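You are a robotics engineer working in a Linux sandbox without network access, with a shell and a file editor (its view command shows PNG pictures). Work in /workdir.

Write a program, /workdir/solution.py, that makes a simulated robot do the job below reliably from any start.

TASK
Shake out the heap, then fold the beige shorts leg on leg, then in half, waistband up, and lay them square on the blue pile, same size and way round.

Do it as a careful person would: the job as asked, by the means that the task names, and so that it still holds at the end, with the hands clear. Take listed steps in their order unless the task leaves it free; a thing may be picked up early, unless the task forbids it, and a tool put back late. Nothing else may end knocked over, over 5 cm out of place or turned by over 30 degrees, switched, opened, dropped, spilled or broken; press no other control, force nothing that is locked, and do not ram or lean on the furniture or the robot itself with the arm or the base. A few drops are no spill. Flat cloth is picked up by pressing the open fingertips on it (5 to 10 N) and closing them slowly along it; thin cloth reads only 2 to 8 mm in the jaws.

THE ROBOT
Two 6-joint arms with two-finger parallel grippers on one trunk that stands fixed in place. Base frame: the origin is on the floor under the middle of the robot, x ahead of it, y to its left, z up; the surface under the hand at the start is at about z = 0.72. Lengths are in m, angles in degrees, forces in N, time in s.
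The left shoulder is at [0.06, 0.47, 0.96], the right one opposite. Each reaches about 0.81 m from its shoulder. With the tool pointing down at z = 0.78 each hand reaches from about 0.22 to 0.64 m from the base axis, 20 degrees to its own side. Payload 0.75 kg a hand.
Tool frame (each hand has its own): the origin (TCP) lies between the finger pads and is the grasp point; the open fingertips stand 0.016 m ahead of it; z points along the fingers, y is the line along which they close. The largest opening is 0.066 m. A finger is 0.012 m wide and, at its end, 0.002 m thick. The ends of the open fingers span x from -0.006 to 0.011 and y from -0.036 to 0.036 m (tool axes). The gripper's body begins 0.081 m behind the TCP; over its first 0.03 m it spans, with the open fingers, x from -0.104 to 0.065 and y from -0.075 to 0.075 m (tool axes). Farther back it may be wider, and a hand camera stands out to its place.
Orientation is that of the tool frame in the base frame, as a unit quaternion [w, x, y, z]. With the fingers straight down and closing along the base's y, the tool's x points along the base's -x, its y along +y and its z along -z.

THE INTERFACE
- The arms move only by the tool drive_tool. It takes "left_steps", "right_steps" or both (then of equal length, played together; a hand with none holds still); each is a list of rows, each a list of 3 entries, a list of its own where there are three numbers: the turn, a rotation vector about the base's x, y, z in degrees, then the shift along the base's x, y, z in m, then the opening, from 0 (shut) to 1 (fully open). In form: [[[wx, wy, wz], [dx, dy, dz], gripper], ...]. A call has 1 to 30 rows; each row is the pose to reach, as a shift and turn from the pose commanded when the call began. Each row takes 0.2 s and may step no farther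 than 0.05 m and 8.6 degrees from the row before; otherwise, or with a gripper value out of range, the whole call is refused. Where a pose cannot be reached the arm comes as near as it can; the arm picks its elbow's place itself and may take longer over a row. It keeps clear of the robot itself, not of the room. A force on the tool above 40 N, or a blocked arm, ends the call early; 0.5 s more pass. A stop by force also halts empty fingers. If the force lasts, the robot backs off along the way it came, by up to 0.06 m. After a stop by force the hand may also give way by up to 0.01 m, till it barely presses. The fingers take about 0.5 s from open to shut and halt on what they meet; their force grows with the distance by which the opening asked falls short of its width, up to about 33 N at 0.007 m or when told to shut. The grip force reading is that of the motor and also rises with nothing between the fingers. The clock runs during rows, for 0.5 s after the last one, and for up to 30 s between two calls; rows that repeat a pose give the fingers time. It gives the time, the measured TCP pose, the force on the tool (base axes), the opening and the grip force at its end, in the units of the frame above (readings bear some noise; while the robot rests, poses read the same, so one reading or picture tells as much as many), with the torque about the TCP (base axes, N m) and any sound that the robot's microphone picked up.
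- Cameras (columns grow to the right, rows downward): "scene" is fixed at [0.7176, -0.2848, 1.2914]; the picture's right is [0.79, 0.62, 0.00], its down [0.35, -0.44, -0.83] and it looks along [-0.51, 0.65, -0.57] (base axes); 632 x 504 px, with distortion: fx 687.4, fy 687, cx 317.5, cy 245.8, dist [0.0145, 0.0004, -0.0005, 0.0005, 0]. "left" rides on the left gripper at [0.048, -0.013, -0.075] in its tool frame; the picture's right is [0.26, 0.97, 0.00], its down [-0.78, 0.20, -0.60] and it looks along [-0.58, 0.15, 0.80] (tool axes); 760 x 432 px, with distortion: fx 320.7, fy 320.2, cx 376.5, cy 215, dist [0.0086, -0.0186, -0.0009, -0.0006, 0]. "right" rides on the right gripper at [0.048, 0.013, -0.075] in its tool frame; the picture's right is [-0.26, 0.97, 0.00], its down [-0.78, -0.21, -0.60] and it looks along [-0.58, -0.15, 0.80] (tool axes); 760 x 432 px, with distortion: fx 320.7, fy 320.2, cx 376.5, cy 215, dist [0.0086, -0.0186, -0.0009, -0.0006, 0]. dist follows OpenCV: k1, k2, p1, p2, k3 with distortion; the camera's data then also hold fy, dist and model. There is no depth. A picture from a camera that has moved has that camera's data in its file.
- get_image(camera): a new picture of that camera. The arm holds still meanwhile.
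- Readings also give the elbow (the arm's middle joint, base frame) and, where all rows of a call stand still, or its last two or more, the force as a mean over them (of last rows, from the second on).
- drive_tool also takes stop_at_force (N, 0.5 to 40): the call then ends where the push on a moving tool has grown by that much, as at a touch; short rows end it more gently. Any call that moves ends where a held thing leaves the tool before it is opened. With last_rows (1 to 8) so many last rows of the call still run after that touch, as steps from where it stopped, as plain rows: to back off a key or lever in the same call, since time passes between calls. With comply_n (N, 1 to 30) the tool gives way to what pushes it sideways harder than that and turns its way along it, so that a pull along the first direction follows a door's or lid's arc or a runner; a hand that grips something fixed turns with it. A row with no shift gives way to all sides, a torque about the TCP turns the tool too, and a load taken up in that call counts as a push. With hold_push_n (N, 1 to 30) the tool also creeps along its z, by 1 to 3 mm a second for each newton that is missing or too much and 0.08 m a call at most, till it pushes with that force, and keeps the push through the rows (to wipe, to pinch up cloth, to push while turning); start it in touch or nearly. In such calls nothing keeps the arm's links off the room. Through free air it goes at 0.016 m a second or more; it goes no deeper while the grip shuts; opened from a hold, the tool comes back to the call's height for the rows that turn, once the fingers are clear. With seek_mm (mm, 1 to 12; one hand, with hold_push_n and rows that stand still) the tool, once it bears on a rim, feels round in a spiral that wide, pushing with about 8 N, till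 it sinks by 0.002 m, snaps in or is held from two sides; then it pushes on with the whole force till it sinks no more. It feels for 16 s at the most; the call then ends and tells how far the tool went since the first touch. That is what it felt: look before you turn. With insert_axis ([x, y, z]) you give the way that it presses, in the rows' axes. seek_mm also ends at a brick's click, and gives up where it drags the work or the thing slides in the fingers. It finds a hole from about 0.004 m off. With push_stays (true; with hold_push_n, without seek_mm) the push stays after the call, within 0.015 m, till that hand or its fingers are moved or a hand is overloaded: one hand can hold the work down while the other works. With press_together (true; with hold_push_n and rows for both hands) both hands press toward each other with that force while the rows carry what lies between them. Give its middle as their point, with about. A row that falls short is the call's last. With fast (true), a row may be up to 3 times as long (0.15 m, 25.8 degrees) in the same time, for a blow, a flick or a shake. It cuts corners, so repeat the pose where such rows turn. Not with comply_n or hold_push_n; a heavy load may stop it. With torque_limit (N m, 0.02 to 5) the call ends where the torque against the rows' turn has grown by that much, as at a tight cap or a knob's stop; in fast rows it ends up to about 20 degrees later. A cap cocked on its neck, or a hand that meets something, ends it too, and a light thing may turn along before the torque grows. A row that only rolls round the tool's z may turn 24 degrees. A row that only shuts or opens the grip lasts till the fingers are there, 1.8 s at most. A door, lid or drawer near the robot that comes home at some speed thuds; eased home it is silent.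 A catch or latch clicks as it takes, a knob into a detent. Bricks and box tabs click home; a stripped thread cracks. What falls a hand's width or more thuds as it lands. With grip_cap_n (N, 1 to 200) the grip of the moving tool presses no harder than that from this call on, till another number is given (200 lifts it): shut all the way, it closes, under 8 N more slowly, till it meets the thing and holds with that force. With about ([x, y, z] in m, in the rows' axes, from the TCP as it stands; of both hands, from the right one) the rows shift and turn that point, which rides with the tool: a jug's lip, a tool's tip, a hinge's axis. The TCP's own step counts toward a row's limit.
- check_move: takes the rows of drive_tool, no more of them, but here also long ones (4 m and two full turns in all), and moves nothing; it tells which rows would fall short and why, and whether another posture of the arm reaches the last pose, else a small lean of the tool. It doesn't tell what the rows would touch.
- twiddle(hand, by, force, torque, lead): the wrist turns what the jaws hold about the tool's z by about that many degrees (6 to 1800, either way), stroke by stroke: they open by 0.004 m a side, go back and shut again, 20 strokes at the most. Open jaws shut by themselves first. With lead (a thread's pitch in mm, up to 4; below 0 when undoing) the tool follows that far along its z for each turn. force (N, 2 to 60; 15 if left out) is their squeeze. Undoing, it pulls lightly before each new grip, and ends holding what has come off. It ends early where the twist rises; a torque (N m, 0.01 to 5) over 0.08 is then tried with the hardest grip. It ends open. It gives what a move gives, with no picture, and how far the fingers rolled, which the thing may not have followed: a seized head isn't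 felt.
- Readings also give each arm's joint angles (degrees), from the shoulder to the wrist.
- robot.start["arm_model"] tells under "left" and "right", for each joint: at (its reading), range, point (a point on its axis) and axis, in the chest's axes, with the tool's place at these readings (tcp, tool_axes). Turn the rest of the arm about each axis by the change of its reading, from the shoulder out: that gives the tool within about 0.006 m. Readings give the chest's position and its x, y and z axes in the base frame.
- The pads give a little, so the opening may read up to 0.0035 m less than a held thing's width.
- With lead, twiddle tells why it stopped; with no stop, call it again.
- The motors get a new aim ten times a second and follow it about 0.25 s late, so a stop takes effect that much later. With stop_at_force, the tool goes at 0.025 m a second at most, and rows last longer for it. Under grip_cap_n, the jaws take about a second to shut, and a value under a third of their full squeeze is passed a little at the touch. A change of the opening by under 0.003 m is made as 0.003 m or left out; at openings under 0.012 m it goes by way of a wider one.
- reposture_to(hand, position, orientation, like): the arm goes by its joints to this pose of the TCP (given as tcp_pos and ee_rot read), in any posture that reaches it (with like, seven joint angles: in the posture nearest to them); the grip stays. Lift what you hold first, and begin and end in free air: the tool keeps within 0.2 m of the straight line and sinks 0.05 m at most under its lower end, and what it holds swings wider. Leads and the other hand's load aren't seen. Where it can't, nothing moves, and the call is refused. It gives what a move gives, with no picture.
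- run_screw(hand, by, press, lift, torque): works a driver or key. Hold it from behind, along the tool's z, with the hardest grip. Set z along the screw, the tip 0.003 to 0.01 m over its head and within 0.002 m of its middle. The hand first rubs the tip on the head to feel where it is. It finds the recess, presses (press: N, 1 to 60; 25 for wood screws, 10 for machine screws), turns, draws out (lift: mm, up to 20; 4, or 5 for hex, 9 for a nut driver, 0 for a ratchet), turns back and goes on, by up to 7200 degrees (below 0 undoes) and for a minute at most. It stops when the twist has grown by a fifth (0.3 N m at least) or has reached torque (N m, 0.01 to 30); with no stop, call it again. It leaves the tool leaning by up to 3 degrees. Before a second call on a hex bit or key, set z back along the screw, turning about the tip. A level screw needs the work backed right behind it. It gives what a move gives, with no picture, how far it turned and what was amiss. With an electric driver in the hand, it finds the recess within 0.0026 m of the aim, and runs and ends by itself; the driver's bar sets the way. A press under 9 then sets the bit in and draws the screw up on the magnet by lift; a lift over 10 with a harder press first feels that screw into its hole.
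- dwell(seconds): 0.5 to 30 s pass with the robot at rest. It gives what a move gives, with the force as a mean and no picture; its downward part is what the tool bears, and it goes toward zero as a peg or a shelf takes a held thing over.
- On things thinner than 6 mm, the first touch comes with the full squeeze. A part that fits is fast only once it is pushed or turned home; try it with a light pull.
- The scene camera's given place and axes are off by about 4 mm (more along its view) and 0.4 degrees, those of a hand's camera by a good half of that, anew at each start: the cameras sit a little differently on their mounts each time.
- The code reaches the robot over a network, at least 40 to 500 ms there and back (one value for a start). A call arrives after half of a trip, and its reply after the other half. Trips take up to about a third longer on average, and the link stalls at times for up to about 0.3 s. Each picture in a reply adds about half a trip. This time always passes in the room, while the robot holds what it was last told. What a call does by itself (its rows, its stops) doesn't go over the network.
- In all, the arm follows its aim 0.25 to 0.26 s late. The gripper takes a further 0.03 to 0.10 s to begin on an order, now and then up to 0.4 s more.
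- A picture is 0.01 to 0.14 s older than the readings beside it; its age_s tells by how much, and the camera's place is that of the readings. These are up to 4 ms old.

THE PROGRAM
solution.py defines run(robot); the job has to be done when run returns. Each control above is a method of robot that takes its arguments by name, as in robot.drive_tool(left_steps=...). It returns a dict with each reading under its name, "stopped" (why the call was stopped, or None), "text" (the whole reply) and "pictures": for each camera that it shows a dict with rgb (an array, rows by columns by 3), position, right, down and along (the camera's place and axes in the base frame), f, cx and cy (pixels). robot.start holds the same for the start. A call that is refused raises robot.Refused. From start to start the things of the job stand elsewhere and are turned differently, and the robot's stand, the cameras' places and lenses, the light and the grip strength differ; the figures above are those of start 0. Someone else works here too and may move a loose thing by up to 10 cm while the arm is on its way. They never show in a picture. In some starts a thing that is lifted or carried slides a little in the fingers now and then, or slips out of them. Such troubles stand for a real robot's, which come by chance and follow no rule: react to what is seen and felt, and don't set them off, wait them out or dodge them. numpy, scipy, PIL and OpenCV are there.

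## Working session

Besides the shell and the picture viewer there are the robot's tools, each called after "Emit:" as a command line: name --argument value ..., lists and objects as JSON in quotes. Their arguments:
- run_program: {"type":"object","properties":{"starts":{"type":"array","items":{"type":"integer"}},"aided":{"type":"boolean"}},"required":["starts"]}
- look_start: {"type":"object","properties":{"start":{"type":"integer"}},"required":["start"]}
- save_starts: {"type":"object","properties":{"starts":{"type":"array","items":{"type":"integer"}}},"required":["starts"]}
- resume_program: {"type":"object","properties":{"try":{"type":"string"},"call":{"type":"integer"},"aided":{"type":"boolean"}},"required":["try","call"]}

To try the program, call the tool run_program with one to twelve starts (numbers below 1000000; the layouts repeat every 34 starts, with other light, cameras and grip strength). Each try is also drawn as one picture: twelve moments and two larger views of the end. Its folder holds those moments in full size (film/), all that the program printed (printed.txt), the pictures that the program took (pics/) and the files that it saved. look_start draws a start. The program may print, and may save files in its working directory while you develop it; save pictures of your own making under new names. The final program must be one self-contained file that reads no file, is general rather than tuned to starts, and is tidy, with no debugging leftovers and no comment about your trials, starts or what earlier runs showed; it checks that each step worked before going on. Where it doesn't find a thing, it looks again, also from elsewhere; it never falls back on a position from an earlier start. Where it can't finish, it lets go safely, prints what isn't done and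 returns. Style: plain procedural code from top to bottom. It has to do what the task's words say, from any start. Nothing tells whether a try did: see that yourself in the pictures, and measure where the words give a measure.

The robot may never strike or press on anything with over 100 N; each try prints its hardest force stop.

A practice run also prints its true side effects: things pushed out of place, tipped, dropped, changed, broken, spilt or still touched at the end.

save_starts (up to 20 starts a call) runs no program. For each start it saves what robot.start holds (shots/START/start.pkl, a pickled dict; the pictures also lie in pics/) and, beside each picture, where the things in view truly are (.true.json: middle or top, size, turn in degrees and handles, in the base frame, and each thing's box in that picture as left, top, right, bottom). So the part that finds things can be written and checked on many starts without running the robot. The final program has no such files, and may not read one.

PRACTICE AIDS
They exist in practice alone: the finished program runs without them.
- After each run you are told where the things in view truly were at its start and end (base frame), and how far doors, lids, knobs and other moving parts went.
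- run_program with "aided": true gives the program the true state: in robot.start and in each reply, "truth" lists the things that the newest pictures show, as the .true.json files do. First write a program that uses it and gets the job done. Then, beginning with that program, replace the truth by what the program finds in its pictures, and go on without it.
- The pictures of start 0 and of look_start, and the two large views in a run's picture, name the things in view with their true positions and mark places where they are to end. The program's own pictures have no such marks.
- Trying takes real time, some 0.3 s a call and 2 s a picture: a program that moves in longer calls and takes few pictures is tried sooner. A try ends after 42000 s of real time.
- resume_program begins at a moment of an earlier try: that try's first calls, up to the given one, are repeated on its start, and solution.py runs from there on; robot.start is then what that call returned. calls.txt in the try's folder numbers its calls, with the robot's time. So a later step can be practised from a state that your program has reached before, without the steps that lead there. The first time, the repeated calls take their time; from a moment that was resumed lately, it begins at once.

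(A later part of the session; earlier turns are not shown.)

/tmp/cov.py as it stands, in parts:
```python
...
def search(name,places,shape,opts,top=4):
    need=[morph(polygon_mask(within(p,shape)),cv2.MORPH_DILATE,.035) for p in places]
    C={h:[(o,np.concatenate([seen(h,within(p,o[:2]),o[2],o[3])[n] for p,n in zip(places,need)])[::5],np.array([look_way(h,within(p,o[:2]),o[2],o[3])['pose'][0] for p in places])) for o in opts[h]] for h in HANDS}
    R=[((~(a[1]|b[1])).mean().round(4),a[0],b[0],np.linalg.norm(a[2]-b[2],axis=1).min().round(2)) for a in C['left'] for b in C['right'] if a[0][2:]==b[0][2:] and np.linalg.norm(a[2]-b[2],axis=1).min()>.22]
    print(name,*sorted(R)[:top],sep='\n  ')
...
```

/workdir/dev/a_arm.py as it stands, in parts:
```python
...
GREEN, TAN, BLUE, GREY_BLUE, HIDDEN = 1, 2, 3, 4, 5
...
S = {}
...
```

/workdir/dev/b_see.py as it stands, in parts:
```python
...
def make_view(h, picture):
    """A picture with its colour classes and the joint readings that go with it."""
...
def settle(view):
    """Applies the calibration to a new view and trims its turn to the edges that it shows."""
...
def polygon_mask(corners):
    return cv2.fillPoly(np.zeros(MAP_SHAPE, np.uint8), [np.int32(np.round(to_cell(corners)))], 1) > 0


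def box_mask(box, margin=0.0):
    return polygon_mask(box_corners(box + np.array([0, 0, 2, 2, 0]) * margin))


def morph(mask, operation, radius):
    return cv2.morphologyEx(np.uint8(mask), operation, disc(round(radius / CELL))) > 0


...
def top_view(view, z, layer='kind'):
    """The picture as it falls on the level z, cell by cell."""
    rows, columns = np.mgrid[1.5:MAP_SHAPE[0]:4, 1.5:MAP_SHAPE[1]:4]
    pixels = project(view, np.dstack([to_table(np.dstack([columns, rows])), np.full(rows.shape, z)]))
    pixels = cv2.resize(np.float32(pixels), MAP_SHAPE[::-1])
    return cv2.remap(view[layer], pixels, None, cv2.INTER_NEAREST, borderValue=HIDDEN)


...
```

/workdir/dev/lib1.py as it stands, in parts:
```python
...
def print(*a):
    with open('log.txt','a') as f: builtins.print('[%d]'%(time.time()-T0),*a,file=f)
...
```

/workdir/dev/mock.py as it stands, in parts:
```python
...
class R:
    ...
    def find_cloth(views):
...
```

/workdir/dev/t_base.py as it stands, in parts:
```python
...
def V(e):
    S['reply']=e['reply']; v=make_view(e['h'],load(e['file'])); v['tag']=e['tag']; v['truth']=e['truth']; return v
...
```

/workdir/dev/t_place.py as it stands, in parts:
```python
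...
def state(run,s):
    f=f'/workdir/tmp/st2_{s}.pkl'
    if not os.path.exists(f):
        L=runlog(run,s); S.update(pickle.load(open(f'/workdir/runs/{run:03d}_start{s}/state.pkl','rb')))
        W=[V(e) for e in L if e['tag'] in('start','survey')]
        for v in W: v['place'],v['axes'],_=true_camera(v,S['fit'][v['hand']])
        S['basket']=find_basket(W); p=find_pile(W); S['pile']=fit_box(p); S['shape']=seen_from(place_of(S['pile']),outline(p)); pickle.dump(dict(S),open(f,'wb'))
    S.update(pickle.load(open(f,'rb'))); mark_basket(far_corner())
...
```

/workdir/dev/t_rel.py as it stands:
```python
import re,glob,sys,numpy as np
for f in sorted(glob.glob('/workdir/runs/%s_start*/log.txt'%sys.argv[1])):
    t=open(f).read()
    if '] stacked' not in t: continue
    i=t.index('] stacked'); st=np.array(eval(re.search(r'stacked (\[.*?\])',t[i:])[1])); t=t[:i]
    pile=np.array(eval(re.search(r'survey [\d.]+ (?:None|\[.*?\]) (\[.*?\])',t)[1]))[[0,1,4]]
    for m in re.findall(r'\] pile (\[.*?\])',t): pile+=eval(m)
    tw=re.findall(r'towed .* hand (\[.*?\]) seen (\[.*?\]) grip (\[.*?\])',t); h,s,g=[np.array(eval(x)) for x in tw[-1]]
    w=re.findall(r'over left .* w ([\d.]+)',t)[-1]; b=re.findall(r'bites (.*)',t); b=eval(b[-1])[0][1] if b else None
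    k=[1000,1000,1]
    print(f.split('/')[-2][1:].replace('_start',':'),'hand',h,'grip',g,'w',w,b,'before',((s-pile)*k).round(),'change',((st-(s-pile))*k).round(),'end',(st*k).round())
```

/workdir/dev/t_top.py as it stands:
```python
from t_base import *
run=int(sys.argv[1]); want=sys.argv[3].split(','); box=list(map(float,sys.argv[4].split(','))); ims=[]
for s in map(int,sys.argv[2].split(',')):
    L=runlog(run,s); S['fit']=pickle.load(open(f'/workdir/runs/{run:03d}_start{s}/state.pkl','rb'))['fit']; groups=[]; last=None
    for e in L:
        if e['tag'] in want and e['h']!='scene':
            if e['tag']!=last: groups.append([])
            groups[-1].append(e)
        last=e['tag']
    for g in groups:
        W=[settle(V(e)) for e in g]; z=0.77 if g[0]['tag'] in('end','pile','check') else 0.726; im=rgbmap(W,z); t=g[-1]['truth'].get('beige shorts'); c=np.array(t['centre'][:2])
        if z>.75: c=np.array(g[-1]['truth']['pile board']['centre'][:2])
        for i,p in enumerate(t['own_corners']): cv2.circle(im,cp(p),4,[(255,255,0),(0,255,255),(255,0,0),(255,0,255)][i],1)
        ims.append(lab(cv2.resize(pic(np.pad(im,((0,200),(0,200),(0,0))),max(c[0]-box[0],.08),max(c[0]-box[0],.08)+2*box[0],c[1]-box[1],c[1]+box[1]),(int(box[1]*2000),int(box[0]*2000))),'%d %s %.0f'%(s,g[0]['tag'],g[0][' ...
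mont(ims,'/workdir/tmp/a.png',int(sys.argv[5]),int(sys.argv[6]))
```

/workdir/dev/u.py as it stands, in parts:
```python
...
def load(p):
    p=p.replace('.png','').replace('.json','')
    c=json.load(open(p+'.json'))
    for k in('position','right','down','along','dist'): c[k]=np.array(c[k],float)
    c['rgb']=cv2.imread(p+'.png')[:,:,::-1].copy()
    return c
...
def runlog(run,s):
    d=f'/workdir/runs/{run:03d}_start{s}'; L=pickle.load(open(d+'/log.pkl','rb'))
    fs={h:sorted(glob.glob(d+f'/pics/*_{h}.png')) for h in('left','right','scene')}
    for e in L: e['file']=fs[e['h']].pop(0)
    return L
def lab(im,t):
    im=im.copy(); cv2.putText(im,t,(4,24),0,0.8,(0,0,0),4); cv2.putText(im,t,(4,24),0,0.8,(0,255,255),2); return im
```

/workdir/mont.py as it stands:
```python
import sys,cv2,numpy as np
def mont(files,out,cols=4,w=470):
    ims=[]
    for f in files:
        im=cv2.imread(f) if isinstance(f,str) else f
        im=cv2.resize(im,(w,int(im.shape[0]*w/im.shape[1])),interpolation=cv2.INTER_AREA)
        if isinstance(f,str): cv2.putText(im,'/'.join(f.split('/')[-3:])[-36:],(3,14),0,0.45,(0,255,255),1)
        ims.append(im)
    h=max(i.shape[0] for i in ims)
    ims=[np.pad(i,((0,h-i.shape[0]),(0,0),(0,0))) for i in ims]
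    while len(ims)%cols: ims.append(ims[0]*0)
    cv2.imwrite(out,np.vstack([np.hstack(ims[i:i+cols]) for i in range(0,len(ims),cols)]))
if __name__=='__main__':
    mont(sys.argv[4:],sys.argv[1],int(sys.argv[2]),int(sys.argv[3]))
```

View /workdir/tmp/a.png

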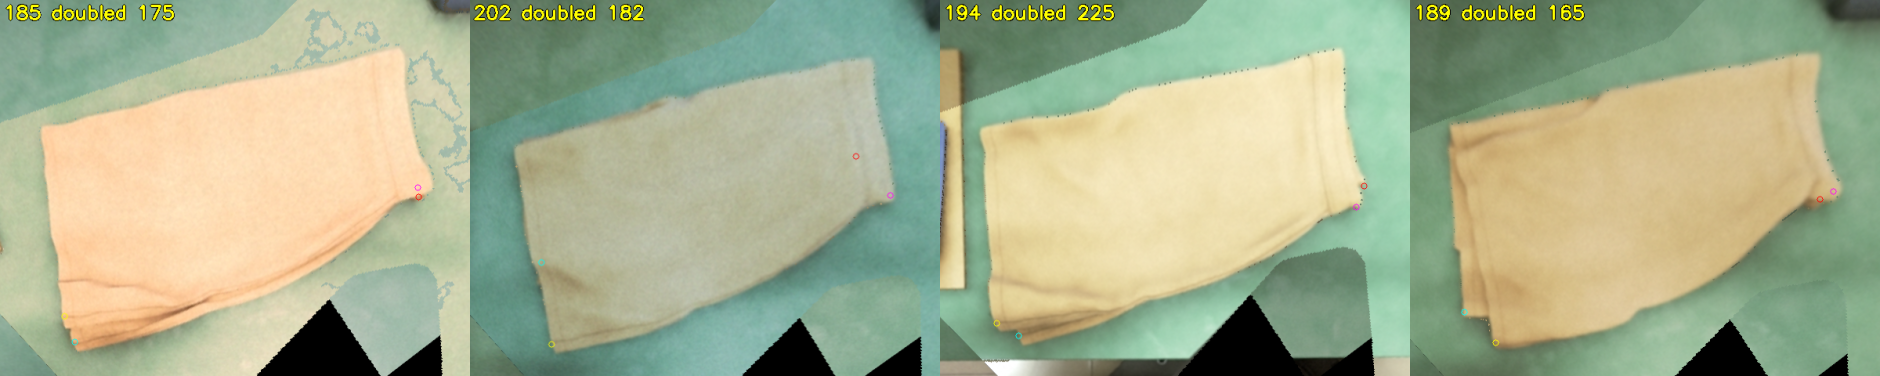

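```bash
cd /workdir/dev; python3 t_rel.py '02[567]'; cat t_base.py | head -40; cat > t_col.py <<'EOF'
from t_base import *
ims=[]
PAL=np.array([(0,0,0),(0,160,0),(230,180,120),(0,0,255),(120,120,200),(60,60,60)],np.uint8)
for it in sys.argv[1].split(','):
    run,s,tags=it.split(':')
    for e in runlog(int(run),int(s)):
        if e['tag'] in tags.split('+') and e['h']!='scene':
            S['reply']=e['reply']; v=make_view(e['h'],load(e['file'])); ims+=[lab(np.ascontiguousarray(v['rgb']).copy(),'%s %s %s'%(s,e['tag'],e['h'])),PAL[v['kind']]]
mont(ims,'/workdir/tmp/a.png',4,400)
EOF
python3 t_col.py 27:185:doubled+flat
```

```text
25:115 hand [0.403 0.64  0.796] grip [-0.091  0.106] w 5.5 (-19, 24) before [-9. -8. -2.] change [-19.   0.   0.] end [-28.  -8.  -2.]
25:119 hand [0.299 0.513 0.802] grip [-0.114  0.1  ] w 5.4 (-14, 24) before [-4. -7. -4.] change [-6.  0.  3.] end [-10.  -7.  -1.]
25:34 hand [0.265 0.608 0.804] grip [-0.125  0.1  ] w 5.6 (17, 16) before [-1. -8. -2.] change [ 0. -5.  1.] end [ -1. -13.  -1.]
25:35 hand [0.296 0.648 0.801] grip [-0.117  0.112] w 6.3 (-1, 16) before [ -6. -10.  -2.] change [-4. -2.  2.] end [-10. -12.  -0.]
25:38 hand [0.28  0.562 0.804] grip [-0.108  0.11 ] w 6.5 (3, 24) before [-3. -9. -1.] change [ 0. -2.  2.] end [ -3. -11.   1.]
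25:50 hand [0.341 0.652 0.799] grip [-0.121  0.112] w 6.4 (-21, 24) before [ -3. -10.  -3.] change [ 3. -4.  1.] end [ -0. -14.  -2.]
26:153 hand [0.311 0.532 0.802] grip [-0.104  0.113] w 6.4 (-17, 28) before [ 0.  1. -3.] change [-6. -3. -0.] end [-6. -2. -3.]
26:88 hand [0.326 0.689 0.799] grip [-0.107  0.111] w 5.1 (-22, 20) before [-3. -4. -3.] change [-2. -2.  0.] end [-5. -6. -3.]
26:90 hand [0.33  0.499 0.803] grip [-0.097  0.111] w 6.3 (-20, 32) before [ 0. -3. -3.] change [-3. -4.  2.] end [-3. -7. -1.]
27:181 hand [0.319 0.625 0.798] grip [-0.08   0.103] w 5.5 (-25, 12) before [3. 1. 0.] change [-10.  -4.  -2.] end [-7. -3. -2.]
27:188 hand [0.357 0.619 0.796] grip [-0.095  0.117] w 7.8 (-10, 20) before [-4.  1. -0.] change [-22.  -2.  -2.] end [-26.  -1.  -2.]
27:189 hand [0.37  0.737 0.796] grip [-0.105  0.115] w 6.2 (-12, 16) before [-4.  6. -1.] change [-4. -1. -3.] end [-8.  5. -4.]
27:193 hand [0.34  0.623 0.803] grip [-0.112  0.12 ] w 5.6 (-1, 16) before [7. 2. 0.] change [-4. -8.  0.] end [ 3. -6.  0.]
27:195 hand [0.266 0.664 0.813] grip [-0.114  0.102] w 5.5 (-14, 12) before [-2. -3. -3.] change [1. 0. 3.] end [-1. -3.  0.]
27:198 hand [0.313 0.622 0.8  ] grip [-0.105  0.122] w 7.3 (-1, 16) before [ 5.  1. -2.] change [-8. -2.  4.] end [-3. -1.  2.]
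27:200 hand [0.321 0.6   0.799] grip [-0.091  0.108] w 5.8 (-12, 16) before [-5.  7. -3.] change [-14.  -1.  -1.] end [-19.   6.  -4.]
import sys,time;sys.path.insert(0,'/workdir/dev')
from u import *
import os
for f in ('a_arm','b_see','c_find'):
    if os.path.exists(f'/workdir/dev/{f}.py'): exec(compile(open(f'/workdir/dev/{f}.py').read(),f'/workdir/dev/{f}.py','exec'))
def note(*a): pass
np.set_printoptions(precision=2,suppress=True,linewidth=220,legacy='1.25')
def V(e):
    S['reply']=e['reply']; v=make_view(e['h'],load(e['file'])); v['tag']=e['tag']; v['truth']=e['truth']; return v
def setup(run,s,fresh=False):
    L=runlog(run,s); f=f'/workdir/tmp/fit_{run}_{s}.pkl'
    if os.path.exists(f) and not fresh: S['fit']=pickle.load(open(f,'rb')); return L
    W=[V(e) for e in L if e['tag'] in('start','survey')]; t=time.time()
    S['fit']={'table':guess_table(W),'scene':np.zeros(6),'left':np.zeros(12),'right':np.zeros(12)}; t0=S['fit']['table'].copy()
    calibrate(W,(0.15,0.08,0.04)); S['fit']['board']=b0=guess_board(W,fit_box(find_pile(W))); calibrate(W,(0.04,0.02))
    b=[e for e in L if e['tag']=='survey'][-1]['truth'].get('pile board'); B=S['fit']['board']
    if b: print(s,'%.1fs'%(time.time()-t),'table',S['fit']['table'].round(3),'init',((t0-S['fit']['table'])[:4]*1000).round(),'board0',((b0[:2]-b['centre'][:2])*1000).round(),'err',((B[:2]-b['centre'][:2])*1000).round(),(B[2:4]*1000).round(),round((B[4]-b['yaw']+45)%90-45,1))
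    pickle.dump(S['fit'],open(f,'wb')); return L
def pic(im,x0,x1,y0,y1,k=2):
    a,b=np.round(to_cell([[x0,y0],[x1,y1]])).astype(int); a=np.maximum(a,0)
    return np.ascontiguousarray(im[a[1]*k:b[1]*k,a[0]*k:b[0]*k].transpose(1,0,2)[::-1,::-1,::-1])
def rgbmap(W,z,k=2):
    rows,cols=np.mgrid[0:MAP_SHAPE[0]*k,0:MAP_SHAPE[1]*k]/k; P=np.dstack([to_table(np.dstack([cols,rows])),np.full(rows.shape,z)]).astype(np.float32); out=np.zeros(P.shape,np.uint8)
    for v in W[::-1]:
        uv=project(v,P).astype(np.float32); m=cv2.remap(v['kind'],uv,None,0,borderValue=HIDDEN); m=(m!=HIDDEN)&((m!=0)|(out.sum(2)==0)); out[m]=cv2.remap(v['rgb'],uv,None,1)[m]
    return out
def cp(p,k=2): return tuple(np.round(to_cell(p)*k).astype(int).tolist())
def poly(im,P,col,k=2,closed=True): cv2.polylines(im,[np.int32(np.round(to_cell(P)*k))],closed,col,1)
```

View /workdir/tmp/a.png

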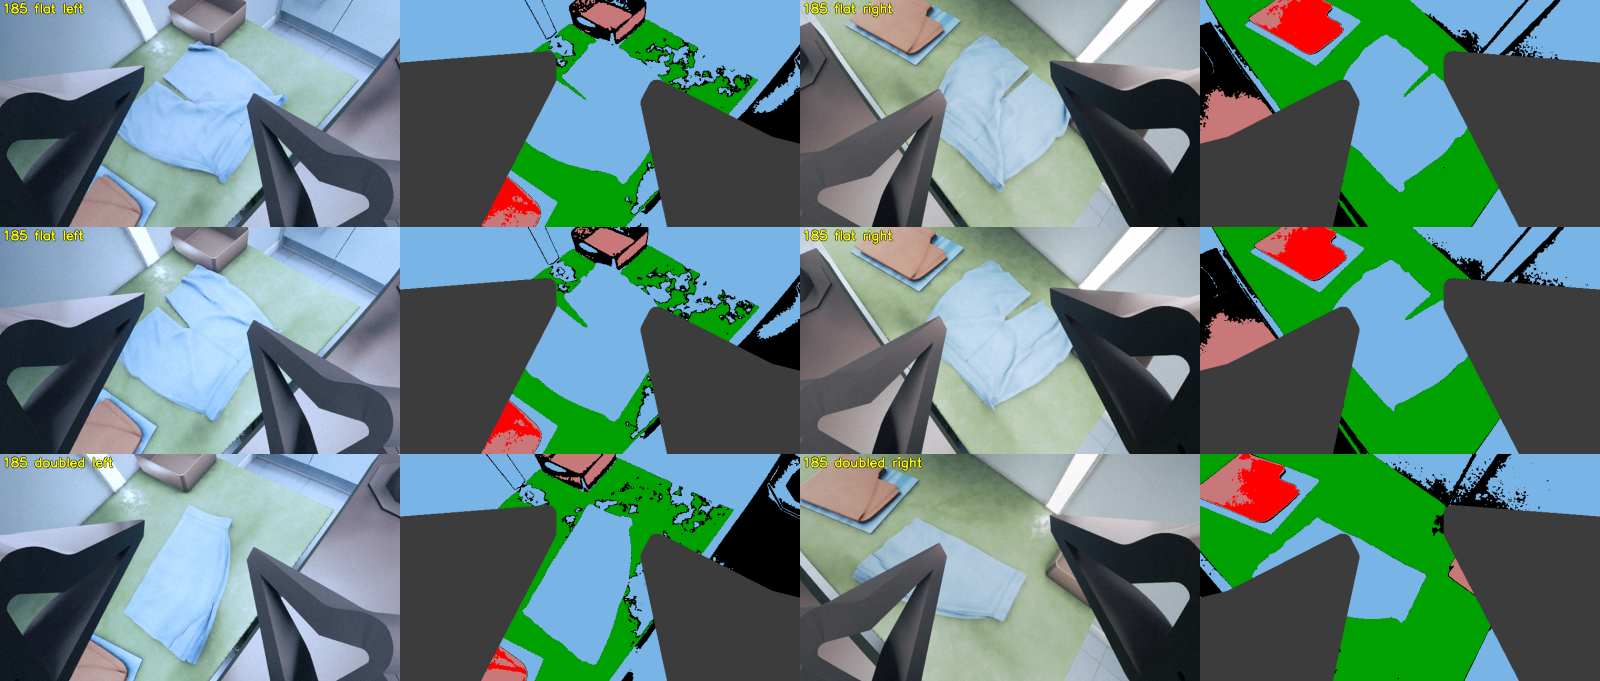

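```bash
cd /workdir/dev; cat > t_col2.py <<'EOF'
from t_base import *
import glob
rows=[]
for f in sorted(glob.glob('/workdir/runs/02[23567]_start*/state.pkl')):
    n=f.split('/')[-2]; run,s=int(n[:3]),int(n[9:]); S.update(pickle.load(open(f,'rb')))
    E=[e for e in runlog(run,s) if e['tag']=='flat' and e['h']!='scene'][:2]
    if len(E)<2: continue
    W=[settle(V(e)) for e in E]; cloth,bare=find_cloth(W)
    if cloth is None: continue
    c=morph(cloth,cv2.MORPH_ERODE,.02); t=box_mask(S['fit']['table'],-.02)&~morph(morph(cloth,cv2.MORPH_OPEN,.05),cv2.MORPH_DILATE,.04)&~box_mask(S['fit']['board'],.06)&polygon_mask(np.array([(0,-.15),(.8,-.15),(.8,.5),(0,.5)]))
    for v in W:
        v['b']=cv2.GaussianBlur(np.float32(v['rgb']),(0,0),1)+3; m=top_view(v,.726,'b'); ok=morph(top_view(v,.726)!=HIDDEN,cv2.MORPH_ERODE,.01)
        q=m[...,0]/m[...,1]; u=m[...,2]/m[...,1]
        rows.append((n[1:3]+':%d'%s+v['hand'][0],*np.percentile(q[t&ok],[50,95]),*np.percentile(q[c&ok],[2,50]),np.median(u[t&ok]),np.median(u[c&ok]),np.median(m[...,1][t&ok]),np.median(m[...,1][c&ok])))
pickle.dump(rows,open('/workdir/tmp/cols.pkl','wb'))
rows.sort(key=lambda r:r[1])
print(len(rows)); print('name table rg50,95 | cloth rg2,50 | bg t,c | g t,c')
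for r in rows[:6]+rows[6:-12:10]+rows[-12:]: print(r[0],np.array(r[1:]).round(2))
rows.sort(key=lambda r:r[3]); print()
for r in rows[:10]: print(r[0],np.array(r[1:]).round(2))
EOF
python3 t_col2.py
```

```text
114
name table rg50,95 | cloth rg2,50 | bg t,c | g t,c
27:202l [  0.69   0.73   0.97   0.99   0.9    0.85 140.08 180.77]
26:165l [  0.72   0.75   1.06   1.07   0.89   0.82 162.1  196.02]
25:104l [  0.74   0.76   1.05   1.07   0.85   0.78 193.97 211.2 ]
27:194l [  0.74   0.77   1.05   1.06   0.82   0.8  164.89 209.55]
27:188l [  0.74   0.79   1.06   1.08   0.92   0.85 154.22 189.76]
23:41r [  0.74   0.88   1.05   1.07   0.87   0.82 146.37 188.73]
26:72l [  0.74   0.77   1.04   1.08   0.87   0.75 185.75 196.55]
23:63l [  0.77   0.99   1.08   1.11   0.8    0.7  142.06 183.24]
22:14r [  0.78   0.81   1.06   1.11   0.8    0.74 102.95 165.09]
23:43l [  0.79   0.87   1.07   1.08   0.8    0.8  189.4  215.84]
25:115r [  0.79   0.82   1.12   1.13   0.81   0.79 135.05 207.59]
26:141r [  0.8    0.83   1.1    1.11   0.8    0.78 116.55 189.67]
27:202r [  0.81   0.84   1.09   1.11   0.8    0.76 112.41 185.78]
25:123r [  0.81   0.89   1.1    1.12   0.74   0.72 144.91 195.9 ]
27:181l [  0.83   0.87   1.13   1.16   0.77   0.71 138.49 181.69]
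22:3l [  0.84   0.93   1.1    1.12   0.82   0.86 170.7  212.53]
27:181r [  0.85   0.87   1.1    1.15   0.75   0.71 127.96 216.24]
23:45r [  0.85   0.89   1.14   1.18   0.79   0.73 104.36 169.  ]
27:195r [  0.85   0.88   1.14   1.18   0.76   0.7   99.72 165.11]
23:39r [  0.85   0.87   1.14   1.19   0.73   0.69  99.72 179.36]
22:27l [  0.85   0.93   1.08   1.1    0.87   0.83 202.48 213.19]
26:153l [  0.86   0.89   1.13   1.15   0.85   0.8  186.08 200.61]
23:47r [  0.86   1.     1.15   1.18   0.8    0.71 112.31 152.28]
23:45l [  0.86   1.07   1.16   1.21   0.82   0.71 141.02 184.46]
26:72r [  0.87   0.9    1.16   1.22   0.76   0.71 107.95 182.55]
23:40l [  0.92   0.94   1.07   1.1    1.03   0.79 175.83 189.53]
27:185l [  0.92   1.03   1.17   1.23   0.81   0.81 184.42 206.64]
22:6l [  0.93   0.97   1.11   1.16   0.94   0.7  151.42 172.96]

22:6r [  0.76   0.89   0.96   1.1    0.82   0.72 133.29 164.21]
27:202l [  0.69   0.73   0.97   0.99   0.9    0.85 140.08 180.77]
27:195l [  0.83   0.89   1.     1.     0.77   0.76 213.88 257.15]
25:115l [  0.77   0.79   1.     1.04   0.84   0.81 178.21 246.79]
22:17r [  0.83   0.85   1.04   1.12   0.81   0.76 136.27 229.72]
26:72l [  0.74   0.77   1.04   1.08   0.87   0.75 185.75 196.55]
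25:108r [  0.79   0.9    1.05   1.09   0.81   0.79 171.49 233.68]
27:194l [  0.74   0.77   1.05   1.06   0.82   0.8  164.89 209.55]
25:38l [  0.76   0.78   1.05   1.07   0.88   0.79 217.53 221.89]
23:41r [  0.74   0.88   1.05   1.07   0.87   0.82 146.37 188.73]/workdir/dev/t_col2.py:13: RuntimeWarning: divide by zero encountered in divide
  q=m[...,0]/m[...,1]; u=m[...,2]/m[...,1]
/workdir/dev/t_col2.py:13: RuntimeWarning: invalid value encountered in divide
  q=m[...,0]/m[...,1]; u=m[...,2]/m[...,1]
```

```bash
cd /workdir/dev; cat > t_col3.py <<'EOF'
from t_base import *
import glob,warnings; warnings.filterwarnings('ignore')
rows=[]
for f in sorted(glob.glob('/workdir/runs/02[23567]_start*/state.pkl'))[int(sys.argv[1])::2]:
    n=f.split('/')[-2]; run,s=int(n[:3]),int(n[9:]); S.update(pickle.load(open(f,'rb'))); L=runlog(run,s)
    for tg in('heap','flat','doubled','gap0','fan3','folded'):
        E=[e for e in L if e['tag']==tg and e['h']!='scene'][:2 if tg in('heap','flat','doubled') else 1]
        if not E: continue
        W=[settle(V(e)) for e in E]; cloth,bare=find_cloth(W)
        if cloth is None: continue
        c=morph(morph(cloth,cv2.MORPH_OPEN,.04),cv2.MORPH_ERODE,.015); big=morph(cloth,cv2.MORPH_OPEN,.05)
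        t=box_mask(S['fit']['table'],-.02)&morph(big,cv2.MORPH_DILATE,.1)&~morph(big,cv2.MORPH_DILATE,.04)&~box_mask(S['fit']['board'],.06)
        for v in W:
            v['b']=cv2.GaussianBlur(np.float32(v['rgb']),(0,0),1)+3; m=top_view(v,.726,'b'); ok=morph(top_view(v,.726)!=HIDDEN,cv2.MORPH_ERODE,.01)&(m[...,0]<250)&(m[...,1]>90)&(m[...,2]<.97*m[...,1])
            if (t&ok).sum()<500 or (c&ok).sum()<500: continue
            r,g,b=cv2.split(v['b']); gr=(r<.95*g)&(b<g)&(r+b<1.82*g)&(g>60); q=m[...,0]/m[...,1]
            sat=(r+b)/g; g2=gr&(sat<np.median(sat[gr]))
            rows.append((n[1:3]+':%d'%s+v['hand'][0]+' '+tg,np.percentile(q[t&ok],90),np.percentile(q[c&ok],5),np.median((r/g)[gr]),np.median((b/g)[gr]),np.median((r/g)[g2]),np.median((b/g)[g2])))
pickle.dump(rows,open('/workdir/tmp/cols%s.pkl'%sys.argv[1],'wb'))
EOF
python3 t_col3.py 0 & python3 t_col3.py 1; wait; cat > t_col4.py <<'EOF'
import pickle,numpy as np
np.set_printoptions(precision=3,suppress=True,linewidth=200)
R=sum((pickle.load(open('/workdir/tmp/cols%d.pkl'%i,'rb')) for i in(0,1)),[]); N=np.array([r[0] for r in R]); A=np.array([r[1:] for r in R]); t,c,rg,bg,rg2,bg2=A.T
for a,b in((rg,bg),(rg2,bg2)):
    X=np.c_[np.log(a/.8),np.log(b/.82),np.ones(len(a))]
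    for y in(t,c):
        k=np.ones(len(y),bool)
        for _ in range(4): w=np.linalg.lstsq(X[k],np.log(y[k]),rcond=None)[0]; e=np.log(y)-X@w; k=abs(e)<2.5*e[k].std()
        print(w[:2],np.exp(w[2]).round(3),e[k].std().round(3))
for name,gain in(('now',np.clip(np.sqrt(1.08*rg/bg),.92,1.05)),('wide',np.clip(np.sqrt(1.08*rg/bg),.9,1.12)),('full',rg/.8),('full2',rg2/.78),('part2',(rg2/.78)**.8)):
    T,C=t/gain,c/gain; print(name,'table',np.percentile(T,[50,90,95,98]),'cloth',np.percentile(C,[0.5,1,2,5,50]),'185',T[np.char.startswith(N,'27:185l')],C[np.char.startswith(N,'27:185')].min().round(3),N[np.argsort(C)[:5]])
EOF
python3 t_col4.py
```

```text
[1.2  0.08] 0.825 0.018
[ 0.299 -0.228] 1.108 0.02
[1.252 0.153] 0.852 0.026
[ 0.493 -0.067] 1.117 0.02
now table [0.814 0.869 0.888 0.919] cloth [1.025 1.029 1.033 1.046 1.09 ] 185 [0.978 0.974 0.982 0.966 0.943] 1.079 ['23:43l flat' '23:43l heap' '23:43l doubled' '22:1r flat' '23:43l heap']
wide table [0.812 0.867 0.883 0.902] cloth [1.017 1.021 1.028 1.041 1.086] 185 [0.929 0.926 0.933 0.917 0.901] 1.079 ['22:8r flat' '22:3r flat' '22:8r folded' '22:8r doubled' '23:43l flat']
full table [0.826 0.856 0.873 0.894] cloth [1.006 1.01  1.012 1.03  1.11 ] 185 [0.895 0.894 0.9   0.88  0.871] 1.042 ['22:8l doubled' '22:8l heap' '22:8l flat' '22:3l heap' '23:43l heap']
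full2 table [0.824 0.865 0.882 0.903] cloth [1.017 1.024 1.032 1.048 1.106] 185 [0.893 0.893 0.892 0.881 0.867] 1.059 ['22:8l doubled' '22:3l heap' '22:8l heap' '22:3l heap' '22:3l doubled']
part2 table [0.823 0.873 0.887 0.907] cloth [1.033 1.039 1.045 1.054 1.106] 185 [0.919 0.918 0.918 0.906 0.891] 1.065 ['22:8l doubled' '22:8l heap' '22:3l heap' '25:50l doubled' '22:3l doubled']
```

```bash
cd /workdir/dev; cat > t_slip.py <<'EOF'
import re,glob,sys,numpy as np
allw=[]
for f in sorted(glob.glob('/workdir/runs/%s_start*/log.txt'%sys.argv[1])):
    last={}; shut={}; prev=''
    for l in open(f):
        m=re.search(r'\|([\d.]+)\] (lift|shut) (\w+).* w ([\d.]+) g ([\d.]+)',l)
        if m:
            if m[2]=='shut': shut[m[3]]=(float(m[4]),float(m[5]))
            else: last[m[3]]=(float(m[1]),shut.get(m[3]),float(m[4]),float(m[5])); allw.append(float(m[4]))
        m=re.search(r'\|([\d.]+)\] STOPPED stopped in row (\d+) \((\w+) hand\): the held thing left.*(\[.*\])',l)
        if m and m[4]!='[5, 6]': print(f.split('/')[-2],m[1],m[3],'row',m[2],m[4],last.get(m[3]))
print(np.histogram(allw,[0,1.2,3,5,7,8,9,10,20])[0])
EOF
python3 t_slip.py '02[1-7]'; cd ..; sed -n '/^ *1[01][0-9]/p' runs/027_start194/calls.txt | cut -c1-260 | sed -n 10,20p; cat dev/show.py
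```

```text
023_start56 89.3 left row 7 [1, 2, 3, 4, 5, 6] (83.8, (4.9, 5.3), 3.4, 14.3)
026_start46 311.1 left row 5 [1, 3, 5] (292.3, (0.0, 2.3), 0.0, 0.0)
027_start194 248.0 right row 9 [4, 7, 8, 9] (243.8, (10.4, 31.1), 11.8, 14.3)
027_start203 182.0 left row 8 [5, 9, 11, 13] (179.2, (7.8, 28.9), 10.5, 15.9)
[ 12 107 252 140  41   8  11   3]
109 225.5 s get_image
110 226.2 s get_image
111 232.0 s drive_tool
112 232.4 s get_image
113 233.0 s get_image
114 234.7 s drive_tool
115 237.2 s drive_tool
116 241.8 s drive_tool
117 243.8 s drive_tool
118 248.0 s drive_tool
119 249.2 s drive_tool
import sys;sys.path.insert(0,'/workdir/dev')
from u import *
run=int(sys.argv[1]); starts=map(int,sys.argv[2].split(',')); want=sys.argv[3].split(','); ims=[]
for s in starts:
    for e in runlog(run,s):
        if e['tag'] in want or e['tag']+':'+e['h'][0] in want:
            im=cv2.imread(e['file'])
            if e['h']=='scene': im=np.pad(cv2.resize(im,(542,432)),((0,0),(0,218),(0,0)))
            else: im=im[::-1,::-1]
            ims.append(lab(im,'%d %s %s %.0f'%(s,e['tag'],e['h'][0],e['t'])))
mont(ims,'/workdir/tmp/a.png',int(sys.argv[4]),int(sys.argv[5]))
```

```bash
cd /workdir/dev; cat > t_thick.py <<'EOF'
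import re,glob,sys,numpy as np
for f in sorted(glob.glob('/workdir/runs/%s_start*/log.txt'%sys.argv[1])):
    seq={}; stage=''; out=[]
    for l in open(f):
        m=re.search(r'\] +(TRUTH heap|TRUTH fan|flat|inseams|bites|place)',l)
        if m: stage=m[1].split()[-1]
        m=re.search(r'\|([\d.]+)\] (\w+) (left|right).* w ([\d.]+) g ([\d.]+)',l)
        if m:
            if m[2]=='shut': seq[m[3]]=[stage,m[3],m[1]]; out.append(seq[m[3]])
            if m[2] in('low','press'): seq.pop(m[3],0)
            elif m[3] in seq and m[2]!='hung': seq[m[3]].append((m[2],float(m[4]),round(float(m[5]))))
    for s in out:
        if len(s)>4 and s[4][1]>=8.5: print(f.split('/')[-2][1:].replace('_start',':'),*s[:3],' '.join('%s %.1f/%d'%x for x in s[3:7]))
EOF
python3 t_thick.py '02[1-7]'; cd ..; python3 dev/show.py 27 194,203 hover,gap0 6 300 >/dev/null; python3 - <<'EOF'
import sys;sys.path.insert(0,'/workdir/dev')
from u import *
import glob
ims=[]
for s,t0,t1 in((194,225,250),(203,165,185)):
    for e in runlog(27,s):
        if t0<e['t']<t1 and e['tag']!='doubled': ims.append(lab(cv2.imread(e['file'])[::-1,::-1],'%d %s %s %.0f'%(s,e['tag'],e['h'][0],e['t'])))
mont(ims,'/workdir/tmp/a.png',3,600)
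print([f.split('/')[-1] for f in sorted(glob.glob('/workdir/runs/027_start194/film/*'))])
EOF
```

```text
21:0 place left 154.7 shut 9.4/31 lift 10.4/13 shake 10.1/12 over 6.3/13
21:14 place right 159.7 shut 8.7/28 lift 9.3/15 shake 8.4/12 over 8.1/12
22:0 place left 222.0 shut 8.6/33 lift 9.4/16
22:10 place left 158.7 shut 11.0/20 lift 9.6/12 shake 7.8/13 over 7.8/13
22:14 place left 165.6 shut 9.3/32 lift 9.9/12 shake 9.9/12 over 10.1/14
23:67 place left 202.0 shut 9.2/29 lift 9.7/15
25:123 bites left 202.4 shut 9.0/32 lift 9.9/12 shake 9.3/13 over 8.7/13
25:38 bites right 257.3 shut 8.9/19 lift 8.6/17 shake 8.2/17 over 8.4/18
25:50 place left 218.5 shut 9.2/25 lift 9.2/14
26:142 inseams left 161.5 shut 9.6/25 lift 9.0/12
26:55 flat right 137.4 shut 8.8/26 lift 9.6/15 pull 8.6/12 shake 5.5/13
27:188 bites left 233.7 shut 8.6/18 lift 9.0/15 shake 8.2/13 over 7.8/14
27:194 bites right 241.8 shut 10.4/31 lift 11.8/14
27:203 flat right 135.3 shut 8.5/31 lift 9.9/15 shake 9.5/15
27:203 inseams left 177.4 shut 7.8/29 lift 10.5/16
['00_0s.png', '01_21s.png', '02_47s.png', '03_67s.png', '04_88s.png', '05_108s.png', '06_129s.png', '07_154s.png', '08_180s.png', '09_209s.png', '10_263s.png', '11_308s.png']
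```

View /workdir/tmp/a.png

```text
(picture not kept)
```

```bash
cd /workdir; python3 - <<'EOF'
import sys;sys.path.insert(0,'/workdir/dev')
from u import *
ims=[]
for s in (202,189,195,200):
    e=[e for e in runlog(27,s) if e['tag']=='line'][0]
    ims.append(lab(cv2.imread(e['file']),'%d %s %.0f'%(s,e['tag'],e['t'])))
mont(ims,'/workdir/tmp/b.png',4,470)
EOF
for f in runs/02[567]_start*/log.txt; do if grep -q "\] doubled" $f; then python3 - $f <<'EOF'
import re,sys,numpy as np
np.set_printoptions(legacy='1.25',suppress=True,linewidth=200)
t=open(sys.argv[1]).read(); i=t.index('] doubled'); tr=np.array(eval(re.search(r'true (.*)',t[i:])[1])); t=t[:i]
m=re.findall(r'TRUTH line (\[\[.*?\]\])',t)
if m:
    c=np.array(eval(m[-1])); l,r=[np.array(eval(re.findall(r'hung %s (\[.*?\])'%h,t)[-1])) for h in('left','right')]
    a=(l-r)[:2]; a/=np.linalg.norm(a); n=np.array([a[1],-a[0]])
    print(sys.argv[1][6:-8].replace('_start',':'),'off',((c[:,:2]-l[:2])@n*1000).astype(int),'drop',((l[2]-c[:,2])*1000).astype(int),'-> Y',(tr[:4,1]*1000).astype(int),'laid x',re.findall(r'laid left \[(.*?),',t)[-1])
EOF
fi; done; cd dev; python3 t_top.py 27 202,189 flat 0.33,0.38 4 470
```

```text
25:104 off [ 20  12 -15 -26] drop [189 425 147 171] -> Y [118 400 144 171] laid x 0.498
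25:108 off [-14   0   4  -8] drop [235 252 186 180] -> Y [129 217 181 194] laid x 0.5
25:115 off [-3 35 28 -6] drop [219 222 170 164] -> Y [257 206 155 189] laid x 0.535
25:119 off [  0  37   5 -10] drop [228 228 148 178] -> Y [237 258 155 199] laid x 0.508
25:123 off [-11  42  17 -48] drop [203 261 165 137] -> Y [216 275 171 144] laid x 0.492
25:131 off [-14  32  12 -13] drop [236 231 161 144] -> Y [253 250 200 197] laid x 0.508
25:34 off [-27  -2  27  -5] drop [225 234 188 175] -> Y [225 225 185 192] laid x 0.505
25:35 off [-20   9  29   3] drop [232 237 177 161] -> Y [255 267 194 197] laid x 0.505
25:38 off [  9 -25  22  -4] drop [235 393 180 180] -> Y [217 305 182 184] laid x 0.514
25:50 off [ -6  26  23 -13] drop [214 224 165 163] -> Y [258 251 186 192] laid x 0.531
26:138 off [ -4  10  -7 -37] drop [240 428 173 171] -> Y [201 179 170 182] laid x 0.514
26:141 off [ -7 -22  -2 -46] drop [213 421 157 151] -> Y [184 209 169 178] laid x 0.51
26:142 off [-7  0  0 -3] drop [215 231 172 199] -> Y [169 186 188 223] laid x 0.503
26:153 off [  4  17   3 -21] drop [212 255 169 158] -> Y [244 280 174 172] laid x 0.524
26:165 off [ 18  47  32 -11] drop [206 216 180 186] -> Y [266 265 170 193] laid x 0.513
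26:46 off [ 0 26 38  0] drop [214 139 159 149] -> Y [258 174 179 185] laid x 0.506
26:55 off [-29   4  22  -4] drop [235 218 173 168] -> Y [294 240 183 199] laid x 0.511
26:71 off [-13  -8   7 -40] drop [224 438 161 152] -> Y [197 218 161 159] laid x 0.515
26:72 off [-35  12  38  -8] drop [232 214 177 171] -> Y [284 254 177 179] laid x 0.515
26:88 off [-20  25  41  -8] drop [232 224 171 157] -> Y [269 254 191 185] laid x 0.513
26:90 off [-19  15  23  -8] drop [217 219 169 157] -> Y [273 262 177 188] laid x 0.513
27:181 off [-17  27  20  -1] drop [210 206 173 167] -> Y [287 264 166 186] laid x 0.492
27:185 off [-32  -2   3 -13] drop [220 253 185 172] -> Y [250 285 181 169] laid x 0.486
27:188 off [-57   8  15 -14] drop [212 222 178 165] -> Y [260 265 180 185] laid x 0.496
27:189 off [-17  25  36   1] drop [227 206 175 165] -> Y [279 232 187 181] laid x 0.484
27:193 off [-27  -4  19 -16] drop [228 260 183 167] -> Y [263 289 190 179] laid x 0.484
27:194 off [-19  10  -8 -22] drop [231 256 169 181] -> Y [263 284 171 196] laid x 0.513
27:195 off [  6  54  16 -13] drop [215 223 177 169] -> Y [258 262 181 192] laid x 0.493
27:198 off [-41  -3  -8 -21] drop [228 260 167 163] -> Y [261 282 188 189] laid x 0.494
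27:200 off [-36  -3  12   0] drop [230 239 169 171] -> Y [281 288 169 185] laid x 0.486
27:202 off [ 0 43 50  6] drop [236 196 171 165] -> Y [271 166 124 183] laid x 0.495
```

View /workdir/tmp/b.png

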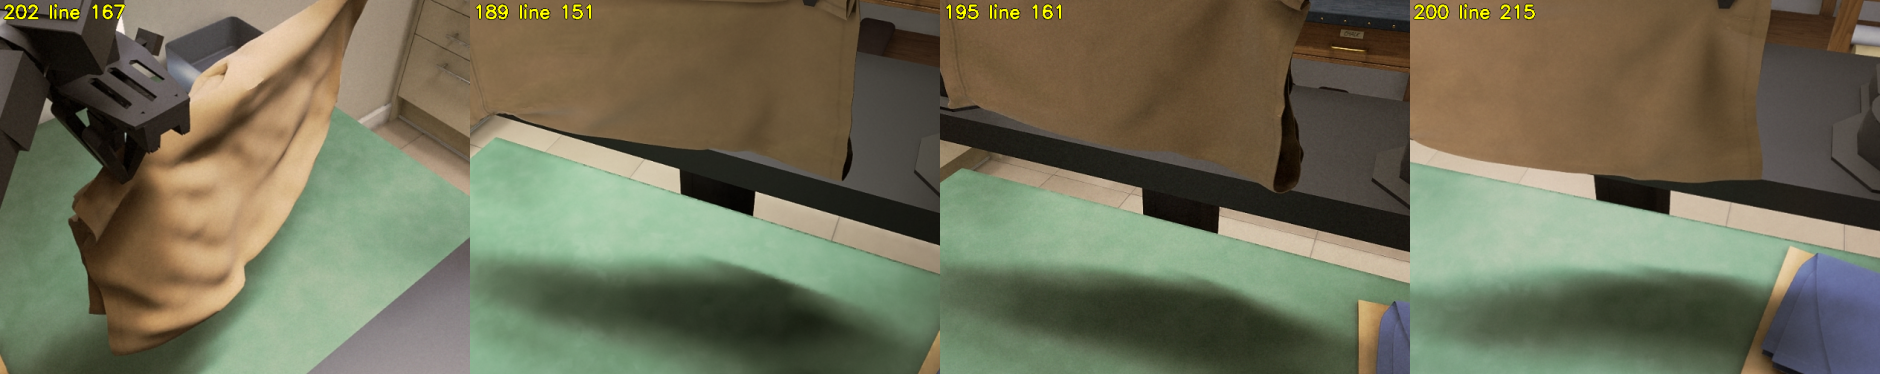

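View /workdir/tmp/a.png

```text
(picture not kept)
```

```bash
cd /workdir; for f in runs/02[56]_start*/log.txt; do echo $(basename $(dirname $f)) $(grep -E "\] (flat|misfit|doubled)" $f | sed -E 's/.*\] flat .*\] ([0-9.]+ [0-9.]+)/F \1/; s/.*misfit/D/; s/.*doubled.*/dbl/' | head -7); done; grep -v "TRUTH" runs/027_start179/log.txt | tail -n 14 | sed 's/^\[[0-9]*|/[/; s/ err .* Fz/ Fz/' | cut -c1-150; for s in 193 203; do grep -B2 -A3 "passed its limit" runs/027_start$s/log.txt | sed 's/^\[[0-9]*|/[/' | cut -c1-150; done; cd dev; python3 t_top.py 27 198,200,194 flat 0.33,0.38 6 315
```

```text
025_start104 F 0.334 0.907 F 0.349 0.925 dbl
025_start107
025_start108 F 0.377 0.97 F 0.386 0.961 dbl
025_start115 F 0.37 0.967 F 0.376 0.971 dbl
025_start119 F 0.342 0.924 F 0.35 0.875 dbl
025_start123 F 0.357 0.895 F 0.35 0.948 dbl
025_start131 F 0.37 0.881 F 0.381 0.914 dbl
025_start34 F 0.368 0.963 F 0.379 0.976 dbl
025_start35 F 0.367 0.956 F 0.365 0.907 dbl
025_start37
025_start38 F 0.354 0.952 F 0.376 0.962 dbl dbl dbl
025_start50 F 0.376 0.974 F 0.374 0.972 dbl
026_start109 F 0.338 0.835 F 0.392 0.894 F 0.415 0.851
026_start138 F 0.365 0.951 F 0.38 0.959 dbl D 0.054
026_start141 F 0.354 0.907 F 0.37 0.948 dbl D 0.066 F 0.414 0.718
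026_start142 F 0.335 0.881 F 0.371 0.93 dbl D 0.054
026_start153 F 0.374 0.958 F 0.377 0.973 dbl D 0.02
026_start165 F 0.365 0.924 F 0.386 0.931 dbl D 0.014
026_start46 F 0.372 0.962 F 0.377 0.967 dbl D 0.013
026_start55 F 0.37 0.957 F 0.377 0.963 dbl D 0.012
026_start71 F 0.371 0.904 F 0.379 0.966 dbl D 0.054
026_start72 F 0.377 0.961 F 0.379 0.977 dbl D 0.017
026_start88 F 0.364 0.942 F 0.379 0.966 dbl D 0.011
026_start90 F 0.373 0.956 F 0.388 0.982 dbl D 0.014
[0.0] start 2650 {}
[11.6] survey 0.184 [0.581, -0.378, 0.291, 0.218, 15.202] [0.455, 0.418, 0.272, 0.306, 9.554] [0.2, -0.0, 0.7, -1.0, -0.4, -1.5] [-0.6, -0.2, 0.4, 1.2
[28.4] basket [0.817, -0.448, 0.751] [[0.823, -0.448, 0.765], 1.0]
[36.8]    corner * [0.554, 0.016] 91 round 2.9 runs [0.076, 0.042] span 0.0
[36.8]    corner   [0.412, -0.164] 120 round 4.9 runs [0.126, 0.134] span 0.0
[36.8]    corner   [0.463, 0.118] 113 round 5.8 runs [0.096, 0.04] span 0.0
[36.8]    corner   [0.506, 0.084] 108 round 6.1 runs [0.042, 0.038] span 0.0
[40.2] track [24.0, 24.0] 0.688
[41.9] low left [0.518, 0.023, 0.761] Fz 5.3 w 47.1 g 0.0
[44.2] press left [0.529, 0.016, 0.738] Fz 11.6 w 46.9 g 0.1
[46.7] shut left [0.526, 0.015, 0.736] Fz 5.3 w 7.7 g 18.6
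[48.4] lift left [0.521, 0.02, 0.758] Fz -8.6 w 7.3 g 17.8
[63.1] track [0.0, -4.0] 0.987
[64.3] low right [0.363, 0.028, 0.764] err [-2, -9, 0] r [0.0, 1.1, -0.1] Fz 4.3 w 47.6 g 0.1
[65.9] STOPPED stopped in row 5 (right hand): the force on the tool passed its limit at 40 N (the readings are from after the stop); the commanded pos
[68.2] press right [0.366, 0.039, 0.743] err [0, 1, 0] r [-0.2, -0.2, 0.1] Fz 11.8 w 48.0 g 2.5
[70.3] STOPPED stopped in row 5 (right hand): the held thing left the tool; the commanded pose is now the measured one  [5, 6]
[72.4] shut right [0.369, 0.04, 0.743] err [1, 1, -1] r [-0.4, 0.1, -0.5] Fz -0.1 w 3.8 g 10.7
[129.1] low left [0.267, 0.223, 0.768] err [3, -2, 7] r [-0.1, -0.9, -0.2] Fz 4.3 w 65.6 g 0.1
[129.1] low right [0.298, -0.109, 0.76] err [0, 1, -1] r [-0.1, 0.2, -0.5] Fz 3.9 w 66.0 g 0.1
[130.8] STOPPED stopped in row 6 (left hand): the force on the tool passed its limit at 40 N (the readings are from after the stop); the commanded pos
[133.1] press left [0.27, 0.219, 0.739] err [2, -3, 0] r [-0.7, -0.8, 0.1] Fz 14.4 w 65.6 g 0.1
[133.1] press right [0.302, -0.103, 0.738] err [1, 2, -1] r [0.6, -0.6, 0.2] Fz 11.1 w 65.6 g 0.0
[135.3] shut left [0.291, 0.221, 0.739] err [-2, -3, 0] r [0.2, -0.5, 0.5] Fz 3.3 w 3.4 g 31.3
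```

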